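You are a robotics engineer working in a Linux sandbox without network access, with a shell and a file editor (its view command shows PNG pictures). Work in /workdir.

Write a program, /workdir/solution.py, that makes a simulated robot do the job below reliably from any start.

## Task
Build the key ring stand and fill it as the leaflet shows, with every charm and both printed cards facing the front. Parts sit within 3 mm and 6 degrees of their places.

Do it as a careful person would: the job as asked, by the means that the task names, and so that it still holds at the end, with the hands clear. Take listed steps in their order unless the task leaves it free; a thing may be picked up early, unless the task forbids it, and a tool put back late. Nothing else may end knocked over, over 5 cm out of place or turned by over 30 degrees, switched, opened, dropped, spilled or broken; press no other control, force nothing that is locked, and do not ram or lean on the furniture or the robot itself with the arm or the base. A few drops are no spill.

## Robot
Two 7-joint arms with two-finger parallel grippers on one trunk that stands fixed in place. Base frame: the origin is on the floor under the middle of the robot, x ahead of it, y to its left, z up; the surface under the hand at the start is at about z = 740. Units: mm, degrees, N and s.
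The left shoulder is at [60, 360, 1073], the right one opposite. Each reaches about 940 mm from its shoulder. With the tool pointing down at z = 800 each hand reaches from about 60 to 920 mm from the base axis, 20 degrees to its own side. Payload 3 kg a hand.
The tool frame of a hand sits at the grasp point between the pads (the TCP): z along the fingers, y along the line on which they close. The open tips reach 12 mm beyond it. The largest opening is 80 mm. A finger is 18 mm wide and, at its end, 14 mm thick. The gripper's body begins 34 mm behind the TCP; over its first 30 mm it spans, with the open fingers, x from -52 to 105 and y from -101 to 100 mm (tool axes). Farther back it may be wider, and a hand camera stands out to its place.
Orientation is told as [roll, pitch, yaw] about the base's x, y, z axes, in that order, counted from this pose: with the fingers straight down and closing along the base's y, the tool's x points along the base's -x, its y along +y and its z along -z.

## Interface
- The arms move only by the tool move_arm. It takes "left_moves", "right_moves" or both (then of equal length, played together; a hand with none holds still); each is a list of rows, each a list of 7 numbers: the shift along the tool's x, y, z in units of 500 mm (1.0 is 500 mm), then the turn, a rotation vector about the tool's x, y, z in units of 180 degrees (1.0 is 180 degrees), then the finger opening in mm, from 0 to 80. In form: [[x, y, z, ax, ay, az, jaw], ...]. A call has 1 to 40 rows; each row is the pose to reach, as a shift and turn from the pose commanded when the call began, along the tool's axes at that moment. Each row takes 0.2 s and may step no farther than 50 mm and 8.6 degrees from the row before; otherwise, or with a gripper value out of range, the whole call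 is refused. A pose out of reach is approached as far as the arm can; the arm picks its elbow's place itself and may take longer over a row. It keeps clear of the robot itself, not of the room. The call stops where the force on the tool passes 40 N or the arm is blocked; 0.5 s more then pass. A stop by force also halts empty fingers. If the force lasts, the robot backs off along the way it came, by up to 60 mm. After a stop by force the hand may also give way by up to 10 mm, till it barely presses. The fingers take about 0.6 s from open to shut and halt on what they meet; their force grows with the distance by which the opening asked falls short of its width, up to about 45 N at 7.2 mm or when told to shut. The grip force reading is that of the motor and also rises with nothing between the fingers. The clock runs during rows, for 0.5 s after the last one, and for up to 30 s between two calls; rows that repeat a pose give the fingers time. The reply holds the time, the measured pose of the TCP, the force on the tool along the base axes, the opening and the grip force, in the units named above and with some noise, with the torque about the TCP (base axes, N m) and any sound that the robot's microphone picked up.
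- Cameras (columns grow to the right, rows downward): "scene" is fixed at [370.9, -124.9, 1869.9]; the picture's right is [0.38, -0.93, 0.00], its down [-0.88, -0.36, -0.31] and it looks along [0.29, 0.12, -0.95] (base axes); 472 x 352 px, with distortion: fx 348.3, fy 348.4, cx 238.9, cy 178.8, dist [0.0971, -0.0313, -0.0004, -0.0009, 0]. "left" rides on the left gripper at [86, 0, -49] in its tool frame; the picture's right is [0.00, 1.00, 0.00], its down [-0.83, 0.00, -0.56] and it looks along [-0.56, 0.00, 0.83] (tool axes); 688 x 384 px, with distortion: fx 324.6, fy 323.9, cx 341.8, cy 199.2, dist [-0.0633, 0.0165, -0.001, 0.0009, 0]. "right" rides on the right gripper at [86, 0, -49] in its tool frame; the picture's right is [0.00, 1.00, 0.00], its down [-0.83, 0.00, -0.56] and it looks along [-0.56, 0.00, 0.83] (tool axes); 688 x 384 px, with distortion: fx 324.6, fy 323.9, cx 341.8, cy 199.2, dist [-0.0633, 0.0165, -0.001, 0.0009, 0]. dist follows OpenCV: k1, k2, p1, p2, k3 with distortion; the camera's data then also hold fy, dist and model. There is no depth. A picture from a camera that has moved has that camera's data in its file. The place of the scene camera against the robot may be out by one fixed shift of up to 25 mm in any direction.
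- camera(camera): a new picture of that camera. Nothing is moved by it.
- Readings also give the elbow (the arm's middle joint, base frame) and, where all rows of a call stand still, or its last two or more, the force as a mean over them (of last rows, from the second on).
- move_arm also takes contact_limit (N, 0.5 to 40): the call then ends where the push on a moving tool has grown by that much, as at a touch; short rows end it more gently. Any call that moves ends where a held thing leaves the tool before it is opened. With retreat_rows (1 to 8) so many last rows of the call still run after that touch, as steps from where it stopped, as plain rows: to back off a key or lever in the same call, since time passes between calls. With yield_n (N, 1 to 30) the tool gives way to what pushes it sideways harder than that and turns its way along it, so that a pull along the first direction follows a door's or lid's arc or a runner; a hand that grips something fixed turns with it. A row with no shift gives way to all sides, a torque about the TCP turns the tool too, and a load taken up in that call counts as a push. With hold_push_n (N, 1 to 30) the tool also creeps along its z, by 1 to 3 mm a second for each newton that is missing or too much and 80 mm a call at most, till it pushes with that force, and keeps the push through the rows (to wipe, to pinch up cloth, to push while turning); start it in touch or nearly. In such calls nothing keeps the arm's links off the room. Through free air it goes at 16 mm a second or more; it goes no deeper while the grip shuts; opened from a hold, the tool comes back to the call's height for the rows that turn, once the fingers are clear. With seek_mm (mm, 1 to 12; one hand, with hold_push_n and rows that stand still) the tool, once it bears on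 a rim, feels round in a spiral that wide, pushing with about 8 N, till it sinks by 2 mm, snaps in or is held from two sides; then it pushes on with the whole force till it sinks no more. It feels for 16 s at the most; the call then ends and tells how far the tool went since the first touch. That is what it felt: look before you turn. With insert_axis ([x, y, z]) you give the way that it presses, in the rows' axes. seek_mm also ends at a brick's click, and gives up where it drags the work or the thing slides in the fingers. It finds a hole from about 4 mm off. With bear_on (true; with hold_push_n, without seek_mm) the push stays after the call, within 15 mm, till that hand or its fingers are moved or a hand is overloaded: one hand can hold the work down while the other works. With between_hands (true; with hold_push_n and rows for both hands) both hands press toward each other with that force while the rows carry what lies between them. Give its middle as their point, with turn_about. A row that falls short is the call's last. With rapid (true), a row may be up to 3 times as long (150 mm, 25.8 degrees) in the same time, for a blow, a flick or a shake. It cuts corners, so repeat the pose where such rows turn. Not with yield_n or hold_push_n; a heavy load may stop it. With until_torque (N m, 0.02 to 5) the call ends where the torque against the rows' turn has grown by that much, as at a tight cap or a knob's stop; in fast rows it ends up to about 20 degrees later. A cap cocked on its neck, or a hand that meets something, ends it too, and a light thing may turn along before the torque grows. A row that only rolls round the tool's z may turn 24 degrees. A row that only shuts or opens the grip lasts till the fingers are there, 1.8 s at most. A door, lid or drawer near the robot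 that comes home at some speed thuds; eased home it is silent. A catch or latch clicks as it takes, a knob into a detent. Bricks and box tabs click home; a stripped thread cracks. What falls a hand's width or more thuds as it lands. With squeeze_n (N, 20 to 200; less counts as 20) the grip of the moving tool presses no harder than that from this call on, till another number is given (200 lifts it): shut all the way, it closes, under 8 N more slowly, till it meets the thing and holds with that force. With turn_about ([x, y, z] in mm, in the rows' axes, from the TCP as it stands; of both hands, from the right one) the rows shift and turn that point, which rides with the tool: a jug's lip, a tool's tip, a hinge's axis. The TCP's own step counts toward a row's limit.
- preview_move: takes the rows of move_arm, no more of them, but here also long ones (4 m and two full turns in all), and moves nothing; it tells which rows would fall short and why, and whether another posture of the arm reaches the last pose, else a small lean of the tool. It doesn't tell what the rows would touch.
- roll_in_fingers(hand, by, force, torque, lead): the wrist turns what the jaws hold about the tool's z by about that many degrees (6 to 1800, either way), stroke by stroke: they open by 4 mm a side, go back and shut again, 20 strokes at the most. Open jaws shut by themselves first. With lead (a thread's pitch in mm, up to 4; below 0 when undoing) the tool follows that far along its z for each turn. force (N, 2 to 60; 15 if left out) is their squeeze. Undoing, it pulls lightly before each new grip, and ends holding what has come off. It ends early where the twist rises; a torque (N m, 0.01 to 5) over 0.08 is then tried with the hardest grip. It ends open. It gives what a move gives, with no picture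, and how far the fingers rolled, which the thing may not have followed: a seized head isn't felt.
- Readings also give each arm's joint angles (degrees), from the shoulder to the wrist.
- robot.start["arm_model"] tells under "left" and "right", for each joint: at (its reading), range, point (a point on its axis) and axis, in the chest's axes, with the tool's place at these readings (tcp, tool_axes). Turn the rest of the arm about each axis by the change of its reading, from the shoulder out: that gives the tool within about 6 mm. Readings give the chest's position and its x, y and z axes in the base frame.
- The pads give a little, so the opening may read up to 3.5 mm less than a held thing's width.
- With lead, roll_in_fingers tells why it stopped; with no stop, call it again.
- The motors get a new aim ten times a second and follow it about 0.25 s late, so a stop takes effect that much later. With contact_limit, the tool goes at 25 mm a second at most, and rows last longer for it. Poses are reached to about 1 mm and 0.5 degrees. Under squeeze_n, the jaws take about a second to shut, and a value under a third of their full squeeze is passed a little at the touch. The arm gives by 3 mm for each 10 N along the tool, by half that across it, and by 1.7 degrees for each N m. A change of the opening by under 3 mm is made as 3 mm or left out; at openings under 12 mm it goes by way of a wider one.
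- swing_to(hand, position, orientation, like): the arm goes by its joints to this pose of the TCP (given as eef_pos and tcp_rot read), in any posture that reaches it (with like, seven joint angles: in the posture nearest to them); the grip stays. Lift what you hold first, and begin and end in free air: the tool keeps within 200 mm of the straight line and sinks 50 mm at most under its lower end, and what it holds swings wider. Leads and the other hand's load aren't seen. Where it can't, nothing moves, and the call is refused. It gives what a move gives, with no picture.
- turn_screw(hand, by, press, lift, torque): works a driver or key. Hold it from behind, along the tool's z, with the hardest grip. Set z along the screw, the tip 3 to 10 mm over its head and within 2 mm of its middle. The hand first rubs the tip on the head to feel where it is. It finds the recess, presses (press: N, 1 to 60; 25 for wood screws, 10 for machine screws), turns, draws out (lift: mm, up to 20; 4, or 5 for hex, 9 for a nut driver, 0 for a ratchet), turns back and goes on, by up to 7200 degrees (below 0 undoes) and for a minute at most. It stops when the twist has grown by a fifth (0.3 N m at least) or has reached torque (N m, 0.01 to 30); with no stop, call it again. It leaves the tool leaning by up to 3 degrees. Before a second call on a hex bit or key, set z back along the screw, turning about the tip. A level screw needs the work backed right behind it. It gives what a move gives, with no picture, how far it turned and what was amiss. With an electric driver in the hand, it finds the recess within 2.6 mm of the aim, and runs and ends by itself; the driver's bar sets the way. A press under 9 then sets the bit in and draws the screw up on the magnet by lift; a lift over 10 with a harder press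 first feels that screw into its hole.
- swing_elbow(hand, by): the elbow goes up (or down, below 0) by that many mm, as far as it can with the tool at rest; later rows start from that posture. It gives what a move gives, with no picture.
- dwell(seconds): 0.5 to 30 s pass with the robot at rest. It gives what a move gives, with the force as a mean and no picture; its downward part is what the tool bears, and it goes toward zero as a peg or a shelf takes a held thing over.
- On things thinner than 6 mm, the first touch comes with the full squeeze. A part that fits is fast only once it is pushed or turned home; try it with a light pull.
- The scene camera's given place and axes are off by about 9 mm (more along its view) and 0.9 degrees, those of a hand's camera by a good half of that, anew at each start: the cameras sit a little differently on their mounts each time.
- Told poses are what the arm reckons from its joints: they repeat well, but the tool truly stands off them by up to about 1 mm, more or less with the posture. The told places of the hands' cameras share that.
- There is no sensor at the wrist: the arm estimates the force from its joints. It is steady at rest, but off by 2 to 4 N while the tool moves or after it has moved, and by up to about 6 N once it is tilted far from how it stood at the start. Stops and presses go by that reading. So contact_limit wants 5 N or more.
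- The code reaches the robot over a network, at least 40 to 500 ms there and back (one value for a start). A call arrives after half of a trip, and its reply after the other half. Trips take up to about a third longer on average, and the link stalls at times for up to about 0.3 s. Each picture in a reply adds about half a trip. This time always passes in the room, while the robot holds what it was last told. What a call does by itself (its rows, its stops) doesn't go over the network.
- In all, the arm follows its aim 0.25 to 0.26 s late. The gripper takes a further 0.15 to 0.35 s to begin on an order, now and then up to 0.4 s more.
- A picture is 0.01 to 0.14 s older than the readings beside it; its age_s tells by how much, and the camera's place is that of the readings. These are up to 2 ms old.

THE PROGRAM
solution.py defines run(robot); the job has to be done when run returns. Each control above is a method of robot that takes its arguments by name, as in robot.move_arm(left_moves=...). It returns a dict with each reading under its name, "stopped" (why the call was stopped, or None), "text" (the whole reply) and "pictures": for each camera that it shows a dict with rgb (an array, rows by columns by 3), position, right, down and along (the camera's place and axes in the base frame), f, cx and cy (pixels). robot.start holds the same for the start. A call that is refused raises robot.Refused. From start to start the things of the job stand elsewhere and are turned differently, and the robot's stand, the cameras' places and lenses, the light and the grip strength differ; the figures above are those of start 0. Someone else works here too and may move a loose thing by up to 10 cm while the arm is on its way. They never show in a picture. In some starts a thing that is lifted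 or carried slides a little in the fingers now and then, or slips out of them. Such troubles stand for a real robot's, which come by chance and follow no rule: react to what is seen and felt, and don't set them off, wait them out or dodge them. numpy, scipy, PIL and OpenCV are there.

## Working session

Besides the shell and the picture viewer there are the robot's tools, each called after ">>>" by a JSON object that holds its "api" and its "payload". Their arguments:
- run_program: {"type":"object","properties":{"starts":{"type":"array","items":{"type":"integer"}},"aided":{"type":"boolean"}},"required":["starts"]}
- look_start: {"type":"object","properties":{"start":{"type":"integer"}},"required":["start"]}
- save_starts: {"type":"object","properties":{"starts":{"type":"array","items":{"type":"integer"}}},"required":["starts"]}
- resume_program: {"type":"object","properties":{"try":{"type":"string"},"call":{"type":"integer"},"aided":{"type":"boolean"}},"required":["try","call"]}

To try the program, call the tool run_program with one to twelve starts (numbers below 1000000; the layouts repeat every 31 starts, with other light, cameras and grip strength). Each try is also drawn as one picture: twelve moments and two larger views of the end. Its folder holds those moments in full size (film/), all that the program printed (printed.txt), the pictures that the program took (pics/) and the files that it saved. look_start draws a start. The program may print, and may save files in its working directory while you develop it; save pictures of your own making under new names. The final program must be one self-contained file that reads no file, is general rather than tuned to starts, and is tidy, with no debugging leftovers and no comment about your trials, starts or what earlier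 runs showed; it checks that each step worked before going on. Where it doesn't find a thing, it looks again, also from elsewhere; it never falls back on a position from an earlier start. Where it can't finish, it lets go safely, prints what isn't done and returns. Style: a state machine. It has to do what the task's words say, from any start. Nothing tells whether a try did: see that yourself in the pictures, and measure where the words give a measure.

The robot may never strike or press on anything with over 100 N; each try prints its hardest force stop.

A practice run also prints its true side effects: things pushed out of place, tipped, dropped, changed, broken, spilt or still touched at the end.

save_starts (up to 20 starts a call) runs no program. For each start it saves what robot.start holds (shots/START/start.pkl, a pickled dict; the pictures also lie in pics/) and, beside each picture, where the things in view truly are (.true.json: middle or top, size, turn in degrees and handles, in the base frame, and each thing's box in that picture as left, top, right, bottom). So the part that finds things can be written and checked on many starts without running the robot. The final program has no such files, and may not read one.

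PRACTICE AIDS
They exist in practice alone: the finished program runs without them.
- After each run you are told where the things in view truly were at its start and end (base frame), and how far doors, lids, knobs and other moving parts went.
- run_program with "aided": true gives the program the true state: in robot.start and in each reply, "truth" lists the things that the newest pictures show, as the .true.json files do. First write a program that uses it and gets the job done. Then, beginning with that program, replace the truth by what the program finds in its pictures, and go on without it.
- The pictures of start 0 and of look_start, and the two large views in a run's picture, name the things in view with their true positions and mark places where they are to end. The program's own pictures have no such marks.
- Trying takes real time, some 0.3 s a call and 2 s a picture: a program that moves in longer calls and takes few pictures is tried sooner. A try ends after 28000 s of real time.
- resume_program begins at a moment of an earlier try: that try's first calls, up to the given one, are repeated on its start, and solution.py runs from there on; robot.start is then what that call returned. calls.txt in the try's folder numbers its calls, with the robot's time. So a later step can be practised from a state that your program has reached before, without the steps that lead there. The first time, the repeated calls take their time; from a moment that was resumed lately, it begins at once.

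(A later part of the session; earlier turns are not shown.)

```bash
cd /workdir && cat src/g_plans.py
```

```text
# ------------------------------------------------------------------------------------ planning

CARD_LEAN = 3.2                # key rings tip forward in their slots under the weight of the charm
HOVER = 16.0                   # height over the rim of a seat from which it is looked at
BITES = (7.0, 11.0)            # how far the finger tips may reach onto a fallen part
GRAZE = 1.2                    # how much nearer than usual they may come to what it lies on
STEEPEST = 44                  # slant at which a card can still be pinched
KEPT, JUT = 9.0, 24.0          # how far the middle of a pushed card stays on the table, and how far the card juts out
LONGEST_PUSH = 130.0
LEANS = [(0, 0), (0, -10), (0, -20), (0, -30), *itertools.product((10, -10, 25, -25, 40, -40), (-10,))]   # of a pushing hand
FLOORS = (TABLE_Z, BOARD_Z, RACK_TOP - 13, RACK_TOP - 5, RACK_TOP, DECK_Z)
MEETING = pose(620, 0, 1110)   # where one hand takes a part from the other
STAND_OFF = 90.0               # how far from there each hand waits
OVER_LOW = 70.0                # height over a nearly level grip at which the hand turns
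STAND_AT = np.array([660.0, 0.0])
RACK_TO_BOARD = pose(7.4, -300, BOARD_Z - RACK_TOP)
RACK_TO_TABLE = pose(-196.6, 310, TABLE_Z - RACK_TOP)


@dataclass(eq=False)
class Seat:
    """A place in the stand: the name of the part that belongs there, and what it sits on."""
    label: str
    wants: str
    local: np.ndarray
    host: "Seat" = None
    depth: float = SEAT_DEPTH
    drop: float = 0.0          # the last stretch, where the hand has no room and the part slides down alone
    by_way_of: "Seat" = None   # where the part can be set down to be gripped anew
    after: tuple = ()          # the seats that are to be filled first
    part: Part = None
    put_off: bool = False

    @property
    def pose(self):
        return self.local if self.host is None else self.host.part.pose @ self.local


def halfway(seats):
    """The free places by way of which a part can get into these seats."""
    return [seat.by_way_of for seat in seats if seat.by_way_of and seat.by_way_of.part is None]


def leaflet(base):
    """The seats in the leaflet's order.

    The hand needs the room over the rows behind the one that it fills, and the sign leaves the inner
    back slots open from the side only; the outer slots of the middle row serve to change the grip.
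    """
    def chained(first, seats):
        for earlier, later in itertools.pairwise([first, *((seat,) for seat in seats)]):
            later[0].after = earlier
        return seats

    floor = Seat("base", "base", None, part=base)
    uprights = (*(Seat(f"{name} side", "side", pose(0, y), floor) for name, y in (("right", -85), ("left", 85))),
                Seat("post", "post", pose(82, 0, -2), floor, depth=SEAT_DEPTH + 2))
    rails = [Seat(f"rail {row + 1}", "rail", pose(x, 0, top + 24), floor, depth=9) for row, (x, top) in enumerate(STEPS)]
    sign, price = Seat("sign", "sign", pose(z=176), uprights[2]), Seat("price card", "price card", pose(-88), floor, drop=6)
    rings = []
    for inner, outer in (("red", "white"), ("blue", "yellow")):
        half = [Seat(f"{colour} key ring in row {row + 1}", colour, pose(0, COLUMNS[colour]), rails[row])
                for row, colour in ((0, outer), (0, inner), (1, inner), (2, inner), (2, outer), (1, outer))]
        for seat in half[2:5]:
            seat.by_way_of = half[5]
        rings += chained((price,), half)
    return [*uprights, *chained(uprights, [*rails, sign, price]), *sorted(rings, key=lambda seat: seat.host is not rails[0])]


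@dataclass(eq=False)
class Grip:
    """A pose of the tool in a part's frame, the width of what it closes on, and how awkward it is."""
    pose: np.ndarray
    width: float
    cost: float


@dataclass
class Handling:
    """How a kind of part is held: as it is set in, and by which boxes, across which axes, when it has fallen."""
    shape: Shape
    thickness: float
    openings: tuple            # the usual one first
    poses: list                # of the tool, each with its cost
    holds: list
    turns: tuple = (0,)        # turns about z that leave it the same
    circles: tuple = (1.0, 1.7, 2.5)     # radii in which it is led round on a rim that it has met
    knob_grips: tuple = ()

    @cached_property
    def grips(self):
        return [Grip(place, self.thickness, cost) for place, cost in self.poses]

    @cached_property
    def free_grips(self):
        """All the grips on its holds that keep the hand clear of the rest of it."""
        itself, grips = Solids([(np.eye(4), self.shape.bulk)]), list(self.knob_grips)
        for corners, axis in self.holds:
            width, found = np.ptp(corners[:, axis]), list(grips_round(corners, axis))
            clear = np.min([room(itself, [backed_off(place, by) for place, _ in found], width + 3) for by in (0, 20)], 0)
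            grips += [Grip(place, width, 4 * (1 - share) + np.linalg.norm(place[:3, 3] - self.shape.middle) / 60)
                      for (place, share), clearance in zip(found, clear) if clearance > 1.4]
        return grips


def grips_round(corners, axis):
    """Poses of the tool that close across one axis of a box, each with the share of the pads that lies on it."""
    half, closing = np.ptp(corners, axis=0) / 2, np.eye(3)[axis]
    pads = grid_probes(0, np.linspace(-8, 8, 7), [0], np.linspace(-6.5, 11.5, 10))[:, :3]
    for angle in range(0, 360, 15):
        frame = frame_of(corners.mean(0), closing, np.roll(closing, 1)) @ pose(pitch=angle)
        x, z = frame[:3, 0], frame[:3, 2]
        span = np.abs(x) @ half
        for aside, bite in itertools.product(np.linspace(-span, span, 2 * int(span / 10) + 3)[1:-1], BITES):
            entry = np.max(-(half + np.sign(z) * aside * x) / (np.abs(z) + 1e-9))
            place = frame @ pose(aside, 0, entry + bite - 12)
            share = (np.abs(apply(place, pads) - corners.mean(0)) < half).all(1).mean()
            if share > 0.25:
                yield from ((place @ pose(yaw=turn), share) for turn in (0, 180))


def edge_grips(offsets, z):
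    """Grips from above across a part's x, at these distances from its middle, the camera either way."""
    return [(tool(0, way * offset, z, yaw=yaw), cost + (0.3 if way * yaw > 0 else 0))
            for offset, cost in offsets for way in ((1, -1) if offset else (1,)) for yaw in (-90, 90)]


def leaning_grips(*variants):
    """Grips across a part's x with the wrist toward either end of it and the camera on top."""
    return [(tool(0, way * offset, z, pitch=lean, yaw=way * 90), cost)
            for offset, z, lean, cost in variants for way in (1, -1)]


HANDLING = {handling.shape: handling for handling in (
    Handling(SIDE, 9, (24,), [(tool(-2, 0, 40, pitch=-lean) @ pose(yaw=turn), abs(lean) / 10 + turn / 180)
                              for lean in (0, 10, 20, 30, -10) for turn in (0, 180)],
             [*((corners, 1) for corners in SIDE.boxes[:4]), (box((24, 68), 4.5, (44, 70)), 0),
              (box((-26, -8), 4.5, (-SEAT_DEPTH, 42)), 2), (box((-74, -56), 4.5, (0, 14)), 2)]),
    Handling(POST, 16, (30,), [(tool(0, -25, 168, pitch=lean, yaw=90), abs(lean) / 10) for lean in (0, -10, -20, -30, 10)],
             [(POST.boxes[0], 0), (POST.boxes[0], 1), (POST.boxes[1], 0), (POST.boxes[1], 2)],
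             turns=(0, 180), circles=(3.0, 4.5, 6.0)),
    Handling(RAIL, 26, (38, 31), [(grip, cost + extra) for z, extra in ((-6, 0), (1, 2)) for grip, cost
                                  in edge_grips([(0, 0), (30, 0.5), (55, 1), (80, 1.5), (104, 2), (112, 4)], z)],
             [(RAIL.boxes[0], 0), (RAIL.boxes[0], 2)], turns=(0, 180)),
    Handling(SIGN, 2, (14,), edge_grips([(0, 0), (20, 0.5), (40, 1)], 42)
             + leaning_grips((20, 40, 15, 1.5), (10, 40, 32, 2.5)), [(SIGN.boxes[0], 0)]),
    Handling(PRICE_CARD, 2, (14,), edge_grips([(0, 0), (15, 1)], 29)
             + leaning_grips((15, 27, 15, 1.5), (18, 25, 30, 2.5)), [(PRICE_CARD.boxes[0], 0)]),
    Handling(KEY_RING, 2, (14,), edge_grips([(0, 0), (11, 0.5)], 52.5) + leaning_grips((27, 39, 70, 2)),
             [(KEY_RING.boxes[0], 0)],
             knob_grips=[Grip(pose(-15, 0, 15, roll=angle) @ pose(z=aside, pitch=90), 22, 2 + abs(angle) / 90 + abs(aside) / 4)
                         for angle in range(-180, 180, 10) for aside in (0, -5.5, 5.5)]))}


@dataclass
class Plan:
    """One errand: an arm takes a part by a grip, then sets it in a seat or drags its carrier along."""
    arm: Arm
    part: Part
    grip: Grip
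    opening: float
    turn: float = 0.0
    seat: Seat = None
    drag: list = None
    sweep: tuple = ()          # the poses by which the hand stands up a card that it has pinched at a slant
    attempts: int = 0
    examined: bool = False

    @property
    def handling(self):
        return HANDLING[self.part.shape]

    @property
    def hold(self):
        """The pose of the tool in the part's frame as it is before the turn."""
        return pose(yaw=self.turn) @ self.grip.pose

    @property
    def taking(self):
        return self.sweep[-1] if self.sweep else self.part.upright @ self.hold

    @property
    def entry(self):
        return self.sweep[0] if self.sweep else self.taking

    @property
    def key(self):
        return self.arm, self.part, self.grip, self.turn

    def stations(self):
        """The poses that the hand has to reach with open and with shut fingers."""
        opened, shut = [], []
        if not self.part.held:
            opened += [backed_off(self.entry, by) for by in (GRAZE if self.sweep else 0, 15, 30)]
            shut += [*self.sweep[2::2], raised(self.taking, SEAT_DEPTH + HOVER)]
        if self.seat:
            seated = raised(self.seat.pose @ self.grip.pose, self.seat.drop)
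            opened += [seated, backed_off(seated, 15)]
            shut += [raised(seated, self.seat.depth + HOVER)]
        return opened, shut


class Push(Plan):
    """An errand without a grip: the finger tips slide a card along, by the poses of the sweep."""

    def stations(self):
        return [raised(self.sweep[0], by) for by in (15, 30)], [raised(place, 3) for place in self.sweep]


def lies_low(target):
    """Whether the tool is so nearly level that the wrist has to roll over."""
    return bool(target[2, 2] > -0.3 or (target[2, 2] > -0.75 and target[0, 2] > 0.3))


def backed_off(target, by):
    return target @ pose(z=-by)


def obstacles(parts, *without):
    return Solids([(part.pose, part.shape.bulk) for part in parts if not any(part.rides_on(other) for other in without)])


def room(solids, targets, gap, load=()):
    """The clearance of the hand, and of the (pose in the hand, boxes) of its load, at each pose."""
    bodies = [(np.eye(4), hand_boxes(gap)), *load]
    hands = Solids([(target @ local, boxes) for target in targets for local, boxes in bodies])
    return hands.clearances(solids).reshape(len(targets), -1).min(1)


def merit(clearance, margin, cost):
    """How good a plan is; minus infinity where it cannot be done."""
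    if clearance < 1.5 or margin < 3:
        return -np.inf
    return min(clearance, 6) + min(margin, 18) / 4 - cost


def best_plan(parts, options, failed):
    """The best of the (plan, cost) options that can be done, or None; those that have failed come last."""
    best, best_merit, solids = None, -np.inf, cache(lambda part: obstacles(parts, part))
    for plan, cost in options:
        opened, shut = plan.stations()
        margin = min(plan.arm.margin(target) for target in opened + shut)
        cost += np.linalg.norm(opened[0][:2, 3] - plan.arm.shoulder[:2]) / 1000 + 5 * failed.count(plan.key)
        if merit(np.inf, margin, cost) > best_merit:
            clearance = min(*room(solids(plan.part), opened, plan.opening), *room(solids(plan.part), shut, plan.grip.width))
            if plan.part.fallen and tilt(opened[0] @ DOWNWARD) > 20 and merit(clearance, margin, cost) > best_merit:
                cost += plan.arm.strain(raised(opened[-1], OVER_LOW), opened[0])
            if merit(clearance, margin, cost) > best_merit:
                best, best_merit = plan, merit(clearance, margin, cost)
    return best


def transfers(arms, offered, seats):
    """The options for bringing one of the offered parts into one of the seats by a usual grip."""
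    for part in offered:
        handling = HANDLING[part.shape]
        for arm, seat, (rank, opening), turn, grip in itertools.product(
                arms, seats, enumerate(handling.openings), handling.turns, handling.grips):
            yield Plan(arm, part, grip, opening, turn, seat), grip.cost + 5 * rank


def pick_ups(arms, parts, part):
    """The options for taking a fallen part by any grip at all."""
    solids = obstacles(parts, part)
    for grip in HANDLING[part.shape].free_grips:
        taking = part.pose @ grip.pose
        if taking[2, 2] < 0.3 and room(solids, [taking], grip.width + 5)[0] > 1.5:
            for arm, (spare, cost) in itertools.product(arms, ((12, 0), (6, 1))):
                yield Plan(arm, part, grip, grip.width + spare), grip.cost + cost + tilt(taking @ DOWNWARD) / 45


def scoops(arms, parts, card):
    """The options for a card that lies too flat: its edge is pinched at a slant, and it swings into line as that rises."""
    corners, solids = card.shape.boxes[0], obstacles(parts, card)
    half, up = np.ptp(corners, axis=0) / 2, np.sign(card.pose[2, 0]) * np.eye(3)[0]
    for outward in (*np.eye(3)[1:], *-np.eye(3)[1:]):
        edge = frame_of(corners.mean(0) + outward * half - up, up, -outward)
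        length, span = 2 * np.abs(outward) @ half, np.abs(edge[:3, 0]) @ half - 8
        lying = card.pose @ edge
        askew = np.degrees(np.arcsin(lying[2, 0]))
        for slant, aside, twist, turn in itertools.product(
                (20, 30, 38, STEEPEST), np.linspace(-span, span, 7), np.array([0, -18, 18]) - askew, (0, 180)):
            def gap(lifted, bite):
                angle = np.radians(slant - lifted)
                return bite * np.tan(angle) + 2 / np.cos(angle)

            def hand(lifted, bite):
                return (lying @ pose(z=length, roll=lifted) @ pose(aside, 0, -length, roll=slant - lifted)
                        @ pose(0, gap(lifted, bite) / 2, pitch=twist) @ pose(z=bite - 12, yaw=turn))

            bite = next((bite for bite in (7, 5.5, 4, 3, 2) if hand(0, bite)[2, 2] < -0.4
                         and room(solids, [backed_off(hand(0, bite), GRAZE)], gap(0, bite) + 10)[0] > 1.5), None)
            if bite:
                sweep = tuple(hand(lifted, bite) for lifted in np.linspace(0, slant, slant // 8 + 2))
                grip = Grip(edge @ pose(aside, 1, pitch=twist) @ pose(z=bite - 12, yaw=turn), 2, 0)
                cost = 16 / bite + (slant / 30) ** 2 + abs(aside) / span + abs(twist) / 12 + length / 60
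                yield from ((Plan(arm, card, grip, gap(0, bite) + 10, sweep=sweep), cost) for arm in arms)


def slides(card, solids, rack, edge):
    """Direction, length and cost of the ways by which a card gets to the table's front edge, or to a free lane there.

    On the rack it keeps to its trough and stops as it tips over the end; from on top, it then leans there.
    """
    (front, right, low), (back, left, high) = Solids([(raised(card.pose, 1.5), card.shape.bulk)]).bounds()
    to_go, lane = min(card.middle[0] - KEPT, front + JUT) - edge, box((edge, back), (right - 6, left + 6), (low, high))
    x, y, z = apply(inv(rack.pose), card.middle)
    on_rack = abs(x) < RACK_ROWS[-1] and abs(y) < RACK_END and z > -13
    for angle in heading(rack.pose) + np.array([-90, 90]) if on_rack else (0, -20, 20, -45, 45, -70, 70, -90, 90):
        way = -pose(yaw=angle)[:3, 0]
        tipping = RACK_END + 5 - y * np.sign(way[1]) if on_rack else ENDLESS
        lengths = np.arange(0, min(max(to_go, 1) / max(-way[0], 0.01), 600), 2.0)
        shifts, rests = [pose(*(length * way)) for length in lengths], to_go + lengths * way[0]
        slid = Solids([(raised(shift @ card.pose, 1.5), card.shape.bulk) for shift in shifts])
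        clearances = slid.clearances(solids).reshape(len(shifts), -1).min(1)
        free = np.logical_and.accumulate(clearances > min(clearances[0], 0) - 2)
        leads_on = (rests < 3) | (Solids([(shift, [lane]) for shift in shifts]).clearances(solids) > 0)
        leads_on |= (lengths > tipping + 12) & (z > -3)
        costs = np.where(free & leads_on, rests / 40 + lengths / 200 + (rests >= 3), np.inf)
        if costs.argmin() > 1:
            yield angle, min(lengths[costs.argmin()], tipping, LONGEST_PUSH), costs.min()


def pushes(arms, parts, card, rack, edge):
    """The options for pushing a card with the finger tips, which should meet it on both sides of its middle."""
    itself, behind = Solids([(card.pose, card.shape.bulk)]), np.arange(100, 0, -1.5)
    rim, (low, high) = apply(card.pose, card.shape.points), np.array(itself.bounds())[:, 2]
    for (angle, length, cost), floor, (yaw, gap), (roll, pitch), aside in itertools.product(
            slides(card, obstacles(parts, card), rack, edge), [floor for floor in FLOORS if low - 6 < floor < high - 1],
            ((0, 16), (180, 16), (0, 0), (180, 0), (90, 0), (-90, 0)),
            LEANS, (0, -8, 8)):
        way, across = -pose(yaw=angle)[:3, 0], pose(yaw=angle)[:3, 1]
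        hand, fingers = pose(roll=roll, pitch=pitch) @ tool(yaw=angle + yaw), hand_boxes(gap)[:6]
        hand = pose(*(card.middle + aside * across - 12 * hand[:3, 2])[:2],
                    floor - Solids([(hand, fingers)]).bounds()[0][2]) @ hand
        met = Solids([(raised(pose(*(-100 * way)) @ hand, 1), fingers)]).hide(rim, card.middle - ENDLESS * way)
        met = (rim[met] - card.middle)[(rim[met] - card.middle) @ way < 0] @ across
        if len(met) and min(met.max(), -met.min()) > 2:
            coming = Solids([(pose(*(-by * way)) @ raised(hand, up), fingers) for by in behind for up in (1, 8, 16)])
            touch = behind[(coming.clearances(itself).reshape(len(behind), -1).min(1) < 0).argmax()]
            sweep = [pose(*((by - touch) * way)) @ hand for by in np.linspace(-7, length, 10)]
            cost += 20 / min(met.max(), -met.min()) + max(floor - low, 0) / 4 + np.hypot(roll * 3, pitch) / 15
            yield from ((Push(arm, card, Grip(np.eye(4), gap, 0), gap, sweep=sweep), cost) for arm in arms)


def settings(plan, seats):
    """The options for setting a held part in by the grip that it is held with, if that is like a usual one."""
    held = inv(plan.part.pose) @ plan.arm.pose
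    for seat, turn in itertools.product(seats, plan.handling.turns):
        grip = Grip(pose(yaw=-turn) @ held, plan.grip.width, 0)
        unlike = min(angle_between(grip.pose, usual.pose) for usual in plan.handling.grips)
        if unlike < 32:
            yield Plan(plan.arm, plan.part, grip, plan.handling.openings[0], turn, seat), unlike / 10


def leaves_room(hold, opening, other):
    """The clearance between a hand that comes or goes at this pose and the other plan's hand."""
    others = Solids([(other.hold, hand_boxes(gap)) for gap in (other.grip.width, other.opening)])
    return room(others, [backed_off(hold, by) for by in (0, 25, 50)], opening).min()


def plan_hand_over(giving, arms, parts, seats, failed):
    """The other hand's grip on a held part: one to set it in with, or else one that leaves room for that."""
    def apart(plan):
        return min(leaves_room(plan.hold, plan.opening, giving), leaves_room(giving.hold, giving.opening, plan))

    part, taker = giving.part, next(arm for arm in arms if arm is not giving.arm)
    options = [(plan, cost + 40 / apart(plan)) for plan, cost in transfers([taker], [part], seats) if apart(plan) > 6]
    direct = best_plan(parts, options, failed)
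    final = direct or best_plan(parts, transfers(arms, [part], seats), failed)
    if direct or not final:
        return direct
    best, best_merit = None, -np.inf
    for grip in giving.handling.free_grips:
        plan = Plan(taker, part, grip, grip.width + 12)
        cost = grip.cost + 5 * failed.count(plan.key)
        if 14 - cost > best_merit and apart(plan) > 4:
            value = min(apart(plan), 18) / 3 + np.clip(leaves_room(plan.hold, plan.opening, final), 0, 16) / 2 - cost
            best, best_merit = (plan, value) if value > best_merit else (best, best_merit)
    return best


def meetings(giving, taking):
    """Poses of a part in which both hands can hold it, each from its own side; the easiest first."""
    left, right = sorted((giving, taking), key=lambda plan: -plan.arm.sign)
    wrists, middle = [backed_off(plan.hold, WRIST_BEHIND)[:3, 3] for plan in (left, right)], (left.hold + right.hold)[:3, 3] / 2
    between = frame_of(middle, wrists[0] - wrists[1], (wrists[0] + wrists[1]) / 2 - middle + [1e-3, 2e-3, 3e-3])
    found = []
    for pitch, yaw in itertools.product(range(-180, 180, 20), (0, -20, 20)):
        place = MEETING @ pose(yaw=yaw) @ pose(pitch=pitch) @ inv(between)
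        hands = [(plan.arm, place @ backed_off(plan.hold, by)) for plan in (left, right) for by in (0, STAND_OFF)]
        if all(arm.margin(hand) > 10 and hand[0, 2] > -0.3 and hand[2, 2] < 0.3 for arm, hand in hands):
            found.append((sum(hand[2, 2] - hand[0, 2] for arm, hand in hands) + abs(yaw) / 40, place, hands))
    for _, place, hands in sorted(found, key=lambda entry: entry[0]):
        postures = [arm.posture(hand) for arm, hand in hands]
        if all(posture is not None and posture[5] > 20 for posture in postures):
            yield place


def plan_drag(arms, parts, handles, ways):
    """The grip on one of the handles with which their carrier gets farthest along one of the ways."""
    best, best_merit = None, -np.inf
    for part, way in itertools.product(handles, ways):
        handling, carrier = HANDLING[part.shape], part.root
        opening = handling.openings[0]
        standing, passed = obstacles(parts, part), obstacles(parts, carrier)
        for arm, grip in itertools.product(arms, handling.grips):
            taking = part.upright @ grip.pose
            targets = [place @ inv(carrier.pose) @ taking for place in way]
            able = np.array([arm.margin(target) for target in targets]) > 5
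            able &= np.abs(np.diff([arm.wrist_angle(target) for target in [taking, *targets]])) < 90
            count = np.cumprod(able).sum()
            if count and arm.margin(taking) > 5:
                count = np.cumprod(room(passed, targets[:count], opening) > 5).sum()
                value = merit(room(standing, [taking], opening)[0], arm.margin(backed_off(taking, 30)), grip.cost)
                value -= len(way) - count + 10 * (count < len(way))
                if count and value > best_merit:
                    best, best_merit = Plan(arm, part, grip, opening, drag=way[:count]), value
    return best


def level_way(*stations):
    """Level poses a short step apart through stations of (x, y, yaw)."""
    way = []
    for start, end in itertools.pairwise(np.array(stations, float)):
        count = int(np.ceil(max(np.linalg.norm(end[:2] - start[:2]) / 10, abs(end[2] - start[2]) / 4)))
        way += [pose(x, y, DECK_Z, yaw=yaw) for x, y, yaw in np.linspace(start, end, count + 1)[1:]]
    return way


def crowding(base, parts, places, wanted):
    """For each place of the base, how badly it falls short of the wanted distance from other things."""
    others = Solids([(part.pose, part.shape.bulk) for part in parts
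                     if not part.rides_on(base) and part.shape not in GROUND])
    return np.maximum(wanted - Solids([(place, BASE.boxes) for place in places]).clearances(others), 0) ** 2


def overhang(board, places):
    """For each place of the base, how far its feet come too near the front or back edge of the board."""
    feet = np.array([apply(inv(board.pose) @ place, BASE_FEET)[:, 0] for place in places])
    return np.maximum(np.abs(feet).max(1) + 10 - BOARD.boxes[0][1, 0], 0)


def building_site(base, board, parts, arm):
    """A free spot for the base, facing the robot, where the arm that brings the key rings reaches all of it."""
    spots = np.array(list(itertools.product(STAND_AT[0] + np.arange(0, 90, 5.0), np.arange(-110, 40, 5.0))))
    places = [pose(x, y, DECK_Z) for x, y in spots]
    farthest = tool(0, COLUMNS["white"] - 11, 140, yaw=-90)
    shortfall = np.maximum([15 - arm.margin(place @ farthest) for place in places], 0)
    cost = crowding(base, parts, places, 22) / 3 + np.linalg.norm((spots - STAND_AT) * [1.5, 1], axis=1)
    return spots[(cost + 5 * shortfall + 3 * overhang(board, places)).argmin()]


def ways_to_site(base, board, parts, site):
    """The clearest way there: slide to a spot, turn on it, slide on; either way round if that is close."""
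    def trouble(places):
        return crowding(base, parts, places, 10) + overhang(board, places) ** 2

    start, yaw = base.pose[:2, 3], heading(base.pose)
    spots = [start, site, *itertools.product(np.arange(680, 800, 10.0), np.arange(-110, 50, 8.0))]
    options = []
    for first in [yaw] + ([yaw - 360 * np.sign(yaw)] if abs(yaw) > 150 else []):
        turns = [pose(z=DECK_Z, yaw=angle) for angle in np.linspace(first, 0, 16)]
        turning = trouble([pose(*spot) @ turn for spot in spots for turn in turns])
        detours = [np.linalg.norm(spot - start) + np.linalg.norm(spot - site) for spot in np.array(spots)]
        promising = np.argsort(turning.reshape(len(spots), -1).sum(1) + detours)[:8]
        ways = [level_way((*start, first), (*spots[k], first), (*spots[k], 0), (*site, 0)) for k in promising]
        options.append(min(ways, key=lambda way: trouble(way).sum() + 5 * len(way)))
    return options


def plan_route(arm, parts, goal, gap):
    """Legs that take the hand and its load to the goal over everything, no higher than need be."""
    held = [part for part in parts if part.rides_on(arm)]
    load = [(inv(arm.pose) @ part.pose, part.shape.bulk) for part in held]
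    solids, start = obstacles(parts, arm), arm.aim
    ends = room(solids, [start, goal], gap, load)
    best, best_slack = None, -np.inf
    for rise in (None, 0, 20, 40, 65, 90, 120, 150, 185, 220, 260):
        corners = [] if rise is None else [
            arm.within_reach(raised(end, max(start[2, 3], goal[2, 3]) + rise - end[2, 3])) for end in (start, goal)]
        samples = [target for a, b in itertools.pairwise([start, *corners, goal]) for target in arm.between(a, b, 12)]
        gone = np.array([[np.linalg.norm((target - end)[:3, 3]) for end in (start, goal)] for target in samples])
        needed = np.minimum((ends - 1.5 + 0.2 * np.maximum(gone - 20, 0)).min(1), 20)
        slack = (room(solids, samples, gap, load) - needed).min()
        if slack > best_slack + 0.5 or slack >= 0:
            best, best_slack = corners, slack
        if slack >= 0:
            break
    corners = [corner for corner in best if min(np.linalg.norm(corner - end) for end in (start, goal)) > 0.5]
    return [(corner, FAST) for corner in corners] + [(goal, FAST)]
```

```bash
cd /workdir && cat src/e_stray.py && cat src/c_vision.py
```

```text
# -------------------------------------------------------------------- finding a thing that fell

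class Traces:
    """The edges in a picture that no known part accounts for, as a field and as pairs of rays."""

    def __init__(self, picture, parts):
        self.picture, self.eye = picture, picture.camera[:3, 3]
        occluders, unknown = picture.occluders(parts), np.ones(picture.rgb.shape[:2], np.float32)
        known = [Edges(picture, part, occluders) for part in parts]
        self.known, self.shown = np.vstack([edges.points for edges in known]), np.concatenate([edges.hits() for edges in known])
        for pixel in picture.project(self.known)[0]:
            cv2.circle(unknown, np.rint(pixel).astype(int).tolist(), 2, 0, -1)
        self.unknown = unknown
        unknown[picture.fingers_row:] = 0
        du, dv = picture.slopes
        doubled = np.dstack([(du * du - dv * dv).sum(2), (2 * du * dv).sum(2)])     # twice the edge's angle
        contrast = np.maximum(np.sqrt(np.linalg.norm(doubled, axis=2)) - 1.0, 0)
        self.field = cv2.GaussianBlur(unit(doubled) * (unknown * contrast / (contrast + 5))[..., None], (0, 0), 1.3)
        detector = cv2.createLineSegmentDetector(cv2.LSD_REFINE_STD, 0.8, 0.6, 1.0)
        segments = np.vstack([detector.detect(np.ascontiguousarray(picture.rgb[..., k], np.uint8))[0].reshape(-1, 2, 2)
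                              for k in range(3)])
        segments = segments[np.linalg.norm(segments[:, 1] - segments[:, 0], axis=1) > 14]
        segments = segments[sample(unknown, np.linspace(segments[:, 0], segments[:, 1], 12)).mean(0) > 0.55]
        self.rays = picture.rays(segments)

    def verdict(self, parts, part):
        """Of the part's edge points in view that no other edge lies near: how many are met, and how many there are.

        A known edge that the part would hide counts as one of them, and as met if it is missing.
        """
        edges = Edges(self.picture, part, self.picture.occluders(parts))
        own = sample(self.unknown, edges.pixels[None])[0] > 0.5 if len(edges.points) else []
        behind = Solids([(part.pose, part.shape.boxes)]).hide(self.known, self.eye)
        return np.array([edges.hits()[own].sum() + (~self.shown[behind]).sum() / 2, np.sum(own) + behind.sum() / 2])

    def evidence(self, points, along):
        """How plainly an edge in the given direction runs through each point of a table of points."""
        pixels, inside = self.picture.project(points)
        du, dv = np.moveaxis(unit(self.picture.project(points + 0.5 * along)[0] - pixels), -1, 0)
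        field = np.concatenate([sample(self.field, pixels[k:k + 30000]) for k in range(0, len(pixels), 30000)])
        return inside * (field[..., 0] * (dv * dv - du * du) - field[..., 1] * 2 * du * dv)


def stray_lines(traces, region, count=80):
    """The ends of straight edges in the region that two pictures show and the others bear out."""
    lines, sources = [], []
    for first, second in itertools.permutations(traces, 2):
        planes = [unit(np.cross(trace.rays[:, 0], trace.rays[:, 1])) for trace in (first, second)]
        depths = planes[1] @ (second.eye - first.eye) / (first.rays @ planes[1].T + 1e-12)
        ends = np.swapaxes(first.eye + depths[..., None] * first.rays[:, :, None], 1, 2)
        spans = (second.rays[:, 0] * second.rays[:, 1]).sum(1)
        valid = (np.einsum("abk,bek->abe", unit(ends.mean(2) - second.eye), second.rays) > spans[:, None]).all(2)
        valid &= ((ends > region[0]) & (ends < region[1])).all((2, 3)) & (np.abs(planes[0] @ planes[1].T) < 0.97)
        valid &= np.linalg.norm(ends[:, :, 1] - ends[:, :, 0], axis=2) > 15
        lines.extend(ends[valid])
        sources.extend((first, segment) for segment in np.nonzero(valid)[0])
    if not lines:
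        return []
    lines, kept, used = np.array(lines), [], set()
    points, ways = np.linspace(lines[:, 0], lines[:, 1], 12, axis=1), unit(lines[:, 1:] - lines[:, :1])
    for index in np.argsort(-sum(np.maximum(trace.evidence(points, ways).mean(1), 0) ** 0.5 for trace in traces)):
        line = lines[index]
        if sources[index] not in used and len(kept) < count and all(
                np.abs(line - other[::way]).max() > 3 for other in kept for way in (1, -1)):
            kept.append(line)
        used.add(sources[index])
    return kept


def line_frame(start, end):
    """A frame at the start of a line with its x along it."""
    hinge = np.cross([1, 0, 0], unit(end - start) + [0, 1e-6, 0])
    return from_vector(np.r_[start, unit(hinge) * np.degrees(np.arccos(unit(end - start)[0]))])


def swept_poses(shape, lines):
    """The poses in which an edge of the shape ends where one of the lines does, at every roll about it."""
    rolls, poses = np.array([pose(roll=angle) for angle in range(0, 360, 3)]), []
    for strand in np.flatnonzero(np.bincount(shape.strand) > 6):
        points = shape.points[shape.strand == strand]
        edge = points[[0, -1]] + np.outer([-1, 1], points[1] - points[0])
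        for line, way, own_way in itertools.product(lines, (1, -1), (1, -1)):
            if 0.55 < np.linalg.norm(line[1] - line[0]) / np.linalg.norm(edge[1] - edge[0]) < 1.08:
                poses.extend(line_frame(*line[::way]) @ rolls @ inv(line_frame(*edge[::own_way])))
    return np.array(poses).reshape(-1, 4, 4)


def find_in_fingers(picture, parts, part, most_turn):
    """Fits a held part that may have slid or turned far between the pads; returns how well the picture bears it out."""
    grasp, results = part.carrier, [(0.0, part.carrier.local)]
    for x, z in ((0, 0), (0, 8), (0, 15), (8, 4), (-8, 4)):
        for turn in sorted(range(-most_turn, most_turn + 1, 12), key=abs):
            if max(quality for quality, _ in results) < (0.78 if z else 0.85):
                grasp.local = pose(x, 0, z) @ pose(z=6, pitch=turn) @ pose(z=-6) @ results[0][1]
                fit([picture], parts, {grasp: [3, 0.4, 3, 0.2, 4, 0.2]})
                results.append((support([picture], parts, [part]), grasp.local))
    quality, grasp.local = max(results, key=lambda result: result[0])
    return quality


def flips(shape):
    """The four ways round in which a card takes up the same room."""
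    return [pose(*shape.middle) @ pose(roll=roll, yaw=yaw) @ pose(*-shape.middle) for roll in (0, 180) for yaw in (0, 180)]


def lettering(picture, parts, card):
    """For each way round: how many points of the card's line of print show ink, and how many are in view."""
    half_width, low, high = CARDS[card.shape]
    spots = grid_probes(0, [-1.2], np.linspace(-half_width, half_width, 40), np.linspace(low, high, 6))[:, :3]
    either_way = [Part(card.name, card.shape, card.pose @ flip) for flip in flips(card.shape)]
    eye, occluders, counts = picture.camera[:3, 3], picture.occluders(parts + either_way), []
    contrast = np.linalg.norm(np.dstack(picture.slopes), axis=2) / (cv2.blur(picture.rgb.sum(2), (15, 15)) + 60)
    for flip in flips(card.shape):
        points = apply(card.pose @ flip, spots)
        pixels, clear = picture.project(points)
        clear &= unit(points - eye) @ (card.pose @ flip)[:3, 0] > 0.35
        clear &= ~np.any([occluders.hide(apply(card.pose @ flip, spots + [0, y, z]), eye)
                          for y in (-2, 2) for z in (-2, 2)], axis=0)
        counts.append([(clear & (sample(contrast, pixels[None])[0] > 0.03)).sum(), clear.sum()])
    return np.array(counts)


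def face_forward(card, counts):
    """Books a card as lying the way round that its lettering shows; a face out of view may or may not be printed."""
    options = [card.local @ flip for flip in flips(card.shape)]
    likely = (counts[:, 0] + 4) / (counts[:, 1] + 20) + [0.01 * option[2, 2] * card.fallen for option in options]
    card.local = options[likely.argmax()]


def lies_at_rest(part, others):
    """Whether a part touches something without lying inside it."""
    points = apply(part.pose, (part.shape.points - part.shape.middle) * 0.9 + part.shape.middle)
    buried = sum(other.shape.contains(apply(inv(other.pose), points + [0, 0, 1.5])) for other in others)
    return Solids([(part.pose, part.shape.bulk)]).clearances(obstacles(others)).min() < 4 and np.mean(buried > 0) < 0.3


def find_fallen(pictures, parts, part, region, expected):
    """Moves a part to the pose, of any tilt, in which the pictures show it; returns how well they do."""
    shape, others = part.shape, [other for other in parts if other is not part]
    traces = [Traces(picture, others) for picture in pictures]
    guesses = np.concatenate([expected, swept_poses(shape, stray_lines(traces, region))])
    for count, keep in ((14, 3000), (120, 3000)):
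        some = np.random.default_rng(0).permutation(len(shape.points))[:count]
        points, along = (vectors[some] @ np.swapaxes(guesses[:, :3, :3], 1, 2) for vectors in (shape.points, shape.along))
        points += guesses[:, None, :3, 3]
        scores = sum(trace.evidence(points, along).mean(1) for trace in traces) - 9 * (points[..., 2].min(1) < region[0, 2])
        guesses = guesses[np.argsort(-scores)[:keep]]
    distinct = list(expected)
    for guess in guesses:
        if len(distinct) < len(expected) + 6 and not any(shape.coincide(guess, other, 3) for other in distinct):
            distinct.append(guess)
    results = []
    for part.local in distinct:
        fit(pictures, parts, {part: [1.5, 1.5, 1.5, 2, 2, 2]})
        met, count = sum(trace.verdict(parts, part) for trace in traces) * [lies_at_rest(part, others), 1]
        results.append((met - 0.5 * count, met / max(count, 100), part.local))
    _, quality, part.local = max(results, key=lambda result: result[0])
    return quality


# -------------------------------------------------------------------------------------- vision

def told_pose(data):
    """The pose of a camera as the robot tells it."""
    matrix = pose(*data["position"])
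    axes = np.array([data["right"], data["down"], data["along"]], float).T
    matrix[:3, :3] = Rotation.from_matrix(axes).as_matrix()
    return matrix


class Picture:
    """A picture of a hand camera, placed by the arm's own readings and the camera's fitted mount."""

    def __init__(self, data, arm, watched=()):
        self.arm, self.hand = arm, arm.pose
        self.hands = [each.fingers() for each in (arm, *watched)]
        self.rgb = data["rgb"].astype(np.float32)
        self.focal = np.array([data["f"], data.get("fy", data["f"])])
        self.centre = np.array([data["cx"], data["cy"]])
        self.distortion = data.get("dist", np.zeros(5))
        smooth = cv2.GaussianBlur(self.rgb, (0, 0), 0.6)
        self.slopes = [cv2.Sobel(smooth, cv2.CV_32F, *order, scale=1 / 8) for order in ((1, 0), (0, 1))]

    @property
    def camera(self):
        return self.hand @ self.arm.mount

    def project(self, points):
        """Pixel places of points, and whether they lie in the picture."""
        local = apply(inv(self.camera), points)
        depth = np.maximum(local[..., 2], 1.0)
        x, y = np.clip(local[..., 0] / depth, -3, 3), np.clip(local[..., 1] / depth, -3, 3)
        k1, k2, p1, p2, k3 = self.distortion
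        r = x * x + y * y
        radial = 1 + r * (k1 + r * (k2 + r * k3))
        bent = np.stack([x * radial + 2 * p1 * x * y + p2 * (r + 2 * x * x),
                         y * radial + 2 * p2 * x * y + p1 * (r + 2 * y * y)], -1)
        pixels = bent * self.focal + self.centre
        size = np.array(self.rgb.shape[1::-1])
        return pixels, (local[..., 2] > 10) & ((pixels > 3) & (pixels < size - 4)).all(-1) & (r < 2)

    def rays(self, pixels):
        """The directions in which these pixels look."""
        lens = np.array([[self.focal[0], 0, self.centre[0]], [0, self.focal[1], self.centre[1]], [0, 0, 1]])
        flat = cv2.undistortPoints(pixels.reshape(-1, 1, 2).astype(float), lens, np.array(self.distortion, float))
        return unit(np.insert(flat.reshape(pixels.shape), 2, 1, axis=-1)) @ self.camera[:3, :3].T

    @property
    def fingers_row(self):
        """The row of the picture at which the fingers begin."""
        return int(self.project(apply(self.hand, np.array([9.0, 0, 13])))[0][1])

    def occluders(self, parts):
        return Solids(self.hands + [(part.pose, part.shape.bulk) for part in parts if part.shape not in GROUND])


def sample(image, pixels, method=cv2.INTER_LINEAR):
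    pixels = pixels.astype(np.float32)
    return cv2.remap(image, pixels[..., 0], pixels[..., 1], method, borderMode=cv2.BORDER_REPLICATE)


class Edges:
    """The edge points of one part that a picture should show, and how they move in it."""

    def __init__(self, picture, part, occluders):
        self.picture, self.part = picture, part
        shape, frame, eye = part.shape, part.pose, picture.camera[:3, 3]
        sight = apply(inv(frame), eye) - shape.points
        scale = picture.focal[0] / np.linalg.norm(sight, axis=1)
        facing = np.einsum("nfk,nk->nf", shape.normals, unit(sight))
        wide_faces = (facing * shape.widths * scale[:, None] > 2.5).all(1)
        outline = (facing > 0).sum(1) == 1
        sideways = np.abs((unit(sight) * shape.along).sum(1)) < 0.96
        points = apply(frame, shape.points)
        keep = np.flatnonzero((outline | wide_faces) & sideways & picture.project(points)[1])
        keep = keep[~occluders.hide(apply(frame, shape.lookouts[keep]), eye)]
        self.points, self.strand = points[keep], shape.strand[keep]
        self.trust = 2 / (1 + np.bincount(self.strand, minlength=1)[self.strand] / 8)   # one edge's points err alike
        self.pixels = picture.project(self.points)[0]
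        motion = np.stack([picture.project(self.points + 0.01 * axis)[0] - self.pixels for axis in np.eye(3)], -1)
        self.tangent = unit(np.einsum("nik,nk->ni", motion, shape.along[keep] @ frame[:3, :3].T))
        self.normal = self.tangent[:, ::-1] * [1, -1]
        self.gradient = np.einsum("ni,nik->nk", self.normal, motion) / 0.01

    def jacobian(self, frame):
        """Pixels across the edge for each mm and degree of motion in the given frame."""
        turning = np.radians(np.cross(self.points - frame[:3, 3], self.gradient))
        return np.c_[self.gradient @ frame[:3, :3], turning @ frame[:3, :3]]

    def strength(self, offsets):
        """How strong a like-directed edge is at these offsets across each point, from 0 to 1."""
        if not len(self.points):
            return np.zeros((0, len(offsets)))
        pixels = self.pixels[:, None] + offsets[:, None] * self.normal[:, None]
        du, dv = (sample(slope, pixels, cv2.INTER_CUBIC) for slope in self.picture.slopes)
        across, along = (np.linalg.norm(du * way[:, None, :1] + dv * way[:, None, 1:], axis=2)
                         for way in (self.normal, self.tangent))
        contrast = np.maximum(np.sqrt(np.maximum(across ** 2 - 2 * along ** 2, 0)) - 1.0, 0)
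        return contrast / (contrast + 8.0)

    def hits(self, play=0.0):
        """For each point, whether the picture has an edge on it, give or take play mm."""
        offsets, window = np.arange(-7, 7.1, 0.5), np.hypot(1, play * np.linalg.norm(self.gradient, axis=1))
        measured, weight = nearest_peaks(self.strength(offsets), offsets, 0 * window, window[:, None])
        return (np.abs(measured) < window) & (weight > 0.15)


def nearest_peaks(strength, offsets, expected, window):
    """For each point the offset and strength of the best edge near the expected offset."""
    before, here, after = strength[:, :-2], strength[:, 1:-1], strength[:, 2:]
    merit = np.where((here > before) & (here >= after), here, 0)
    merit = merit * np.exp(-0.5 * ((offsets[1:-1] - expected[:, None]) / window) ** 2)
    rows, best = np.arange(len(strength)), merit.argmax(1)
    a, b, c = before[rows, best], here[rows, best], after[rows, best]
    between = np.clip(0.5 * (a - c) / np.minimum(a - 2 * b + c, -1e-9), -0.5, 0.5)
    found = merit[rows, best] > 0.02
    return offsets[1 + best] + between * (offsets[1] - offsets[0]), np.where(found, b, 0)


def best_step(jacobian, strength, offsets):
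    """Searches the whole range of doubt (one unit per unknown) for the step that meets most edges."""
    random = np.random.default_rng(0)
    rows = random.permutation(len(jacobian))[:700]
    jacobian, strength = jacobian[rows], strength[rows]
    mean, spread = np.zeros(jacobian.shape[1]), np.eye(jacobian.shape[1])
    for blur in (4, 3, 3, 2, 2, 1, 1):
        steps = random.multivariate_normal(mean, spread, 1200)
        columns = np.rint((steps @ jacobian.T - offsets[0]) / (offsets[1] - offsets[0])).astype(int)
        met = gaussian_filter1d(strength, blur, axis=1)[np.arange(len(rows)), columns.clip(0, len(offsets) - 1)]
        elite = steps[np.argsort(0.2 * (steps ** 2).sum(1) - met.sum(1))[:30]]
        mean, spread = elite.mean(0), 2 * np.cov(elite.T) + 1e-4 * np.eye(len(mean))
    return elite[0]


def fit(pictures, parts, doubts, camera_doubt=None, search=True):
    """Moves parts, each with all that rides on it, until their edges lie on those of the pictures.

    doubts maps each free part to the likely error of its pose along and about its own axes. With
    camera_doubt the mount of the pictures' camera is fitted along with them.
    """
    arm, free = pictures[0].arm, list(doubts)
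    priors = [part.local for part in free] + [arm.mount]
    scale = np.concatenate([*doubts.values(), np.zeros(6) if camera_doubt is None else camera_doubt])
    total = np.zeros(len(scale))
    for searching in ([True] if search else []) + [False, False]:
        found, blocks = [], []
        for picture in pictures:
            occluders = picture.occluders(parts)
            for part in parts:
                if any(part.rides_on(mover) for mover in free):
                    edges = Edges(picture, part, occluders)
                    found.append(edges)
                    blocks.append(np.hstack([edges.jacobian(mover.pose) * part.rides_on(mover) for mover in free]
                                            + [-edges.jacobian(picture.camera)]))
        jacobian = np.vstack(blocks) * scale
        if len(jacobian) < 6:
            return
        reach = np.clip(3 * np.percentile(np.linalg.norm(jacobian, axis=1), 90), 6, 45) if searching else 6
        offsets = np.arange(-reach, reach, 0.5)
        strength = np.vstack([edges.strength(offsets) for edges in found])
        trust = np.concatenate([edges.trust for edges in found])
        step = best_step(jacobian, strength * trust[:, None], offsets) if searching else np.zeros(len(scale))
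        for window in (2.0, 1.5, 1.0, 1.0):
            measured, weight = nearest_peaks(strength, offsets, jacobian @ step, window)
            weight = trust * weight / (1 + (2 * (measured - jacobian @ step) / window) ** 2)
            normal = jacobian.T @ (jacobian * weight[:, None]) + np.eye(len(scale))
            step = np.linalg.solve(normal, jacobian.T @ (weight * measured) - total)
        total += step
        *locals_, arm.mount = (prior @ from_vector(change)
                               for prior, change in zip(priors, (total * scale).reshape(-1, 6)))
        for part, local in zip(free, locals_):
            part.local = local


def support(pictures, parts, wanted, play=0.0, fewest=10):
    """The share of the wanted parts' visible edges that the pictures show."""
    hits = np.concatenate([Edges(picture, part, picture.occluders(parts)).hits(play) for picture in pictures for part in wanted])
    return float(hits.mean()) if len(hits) >= fewest else 0.0
```

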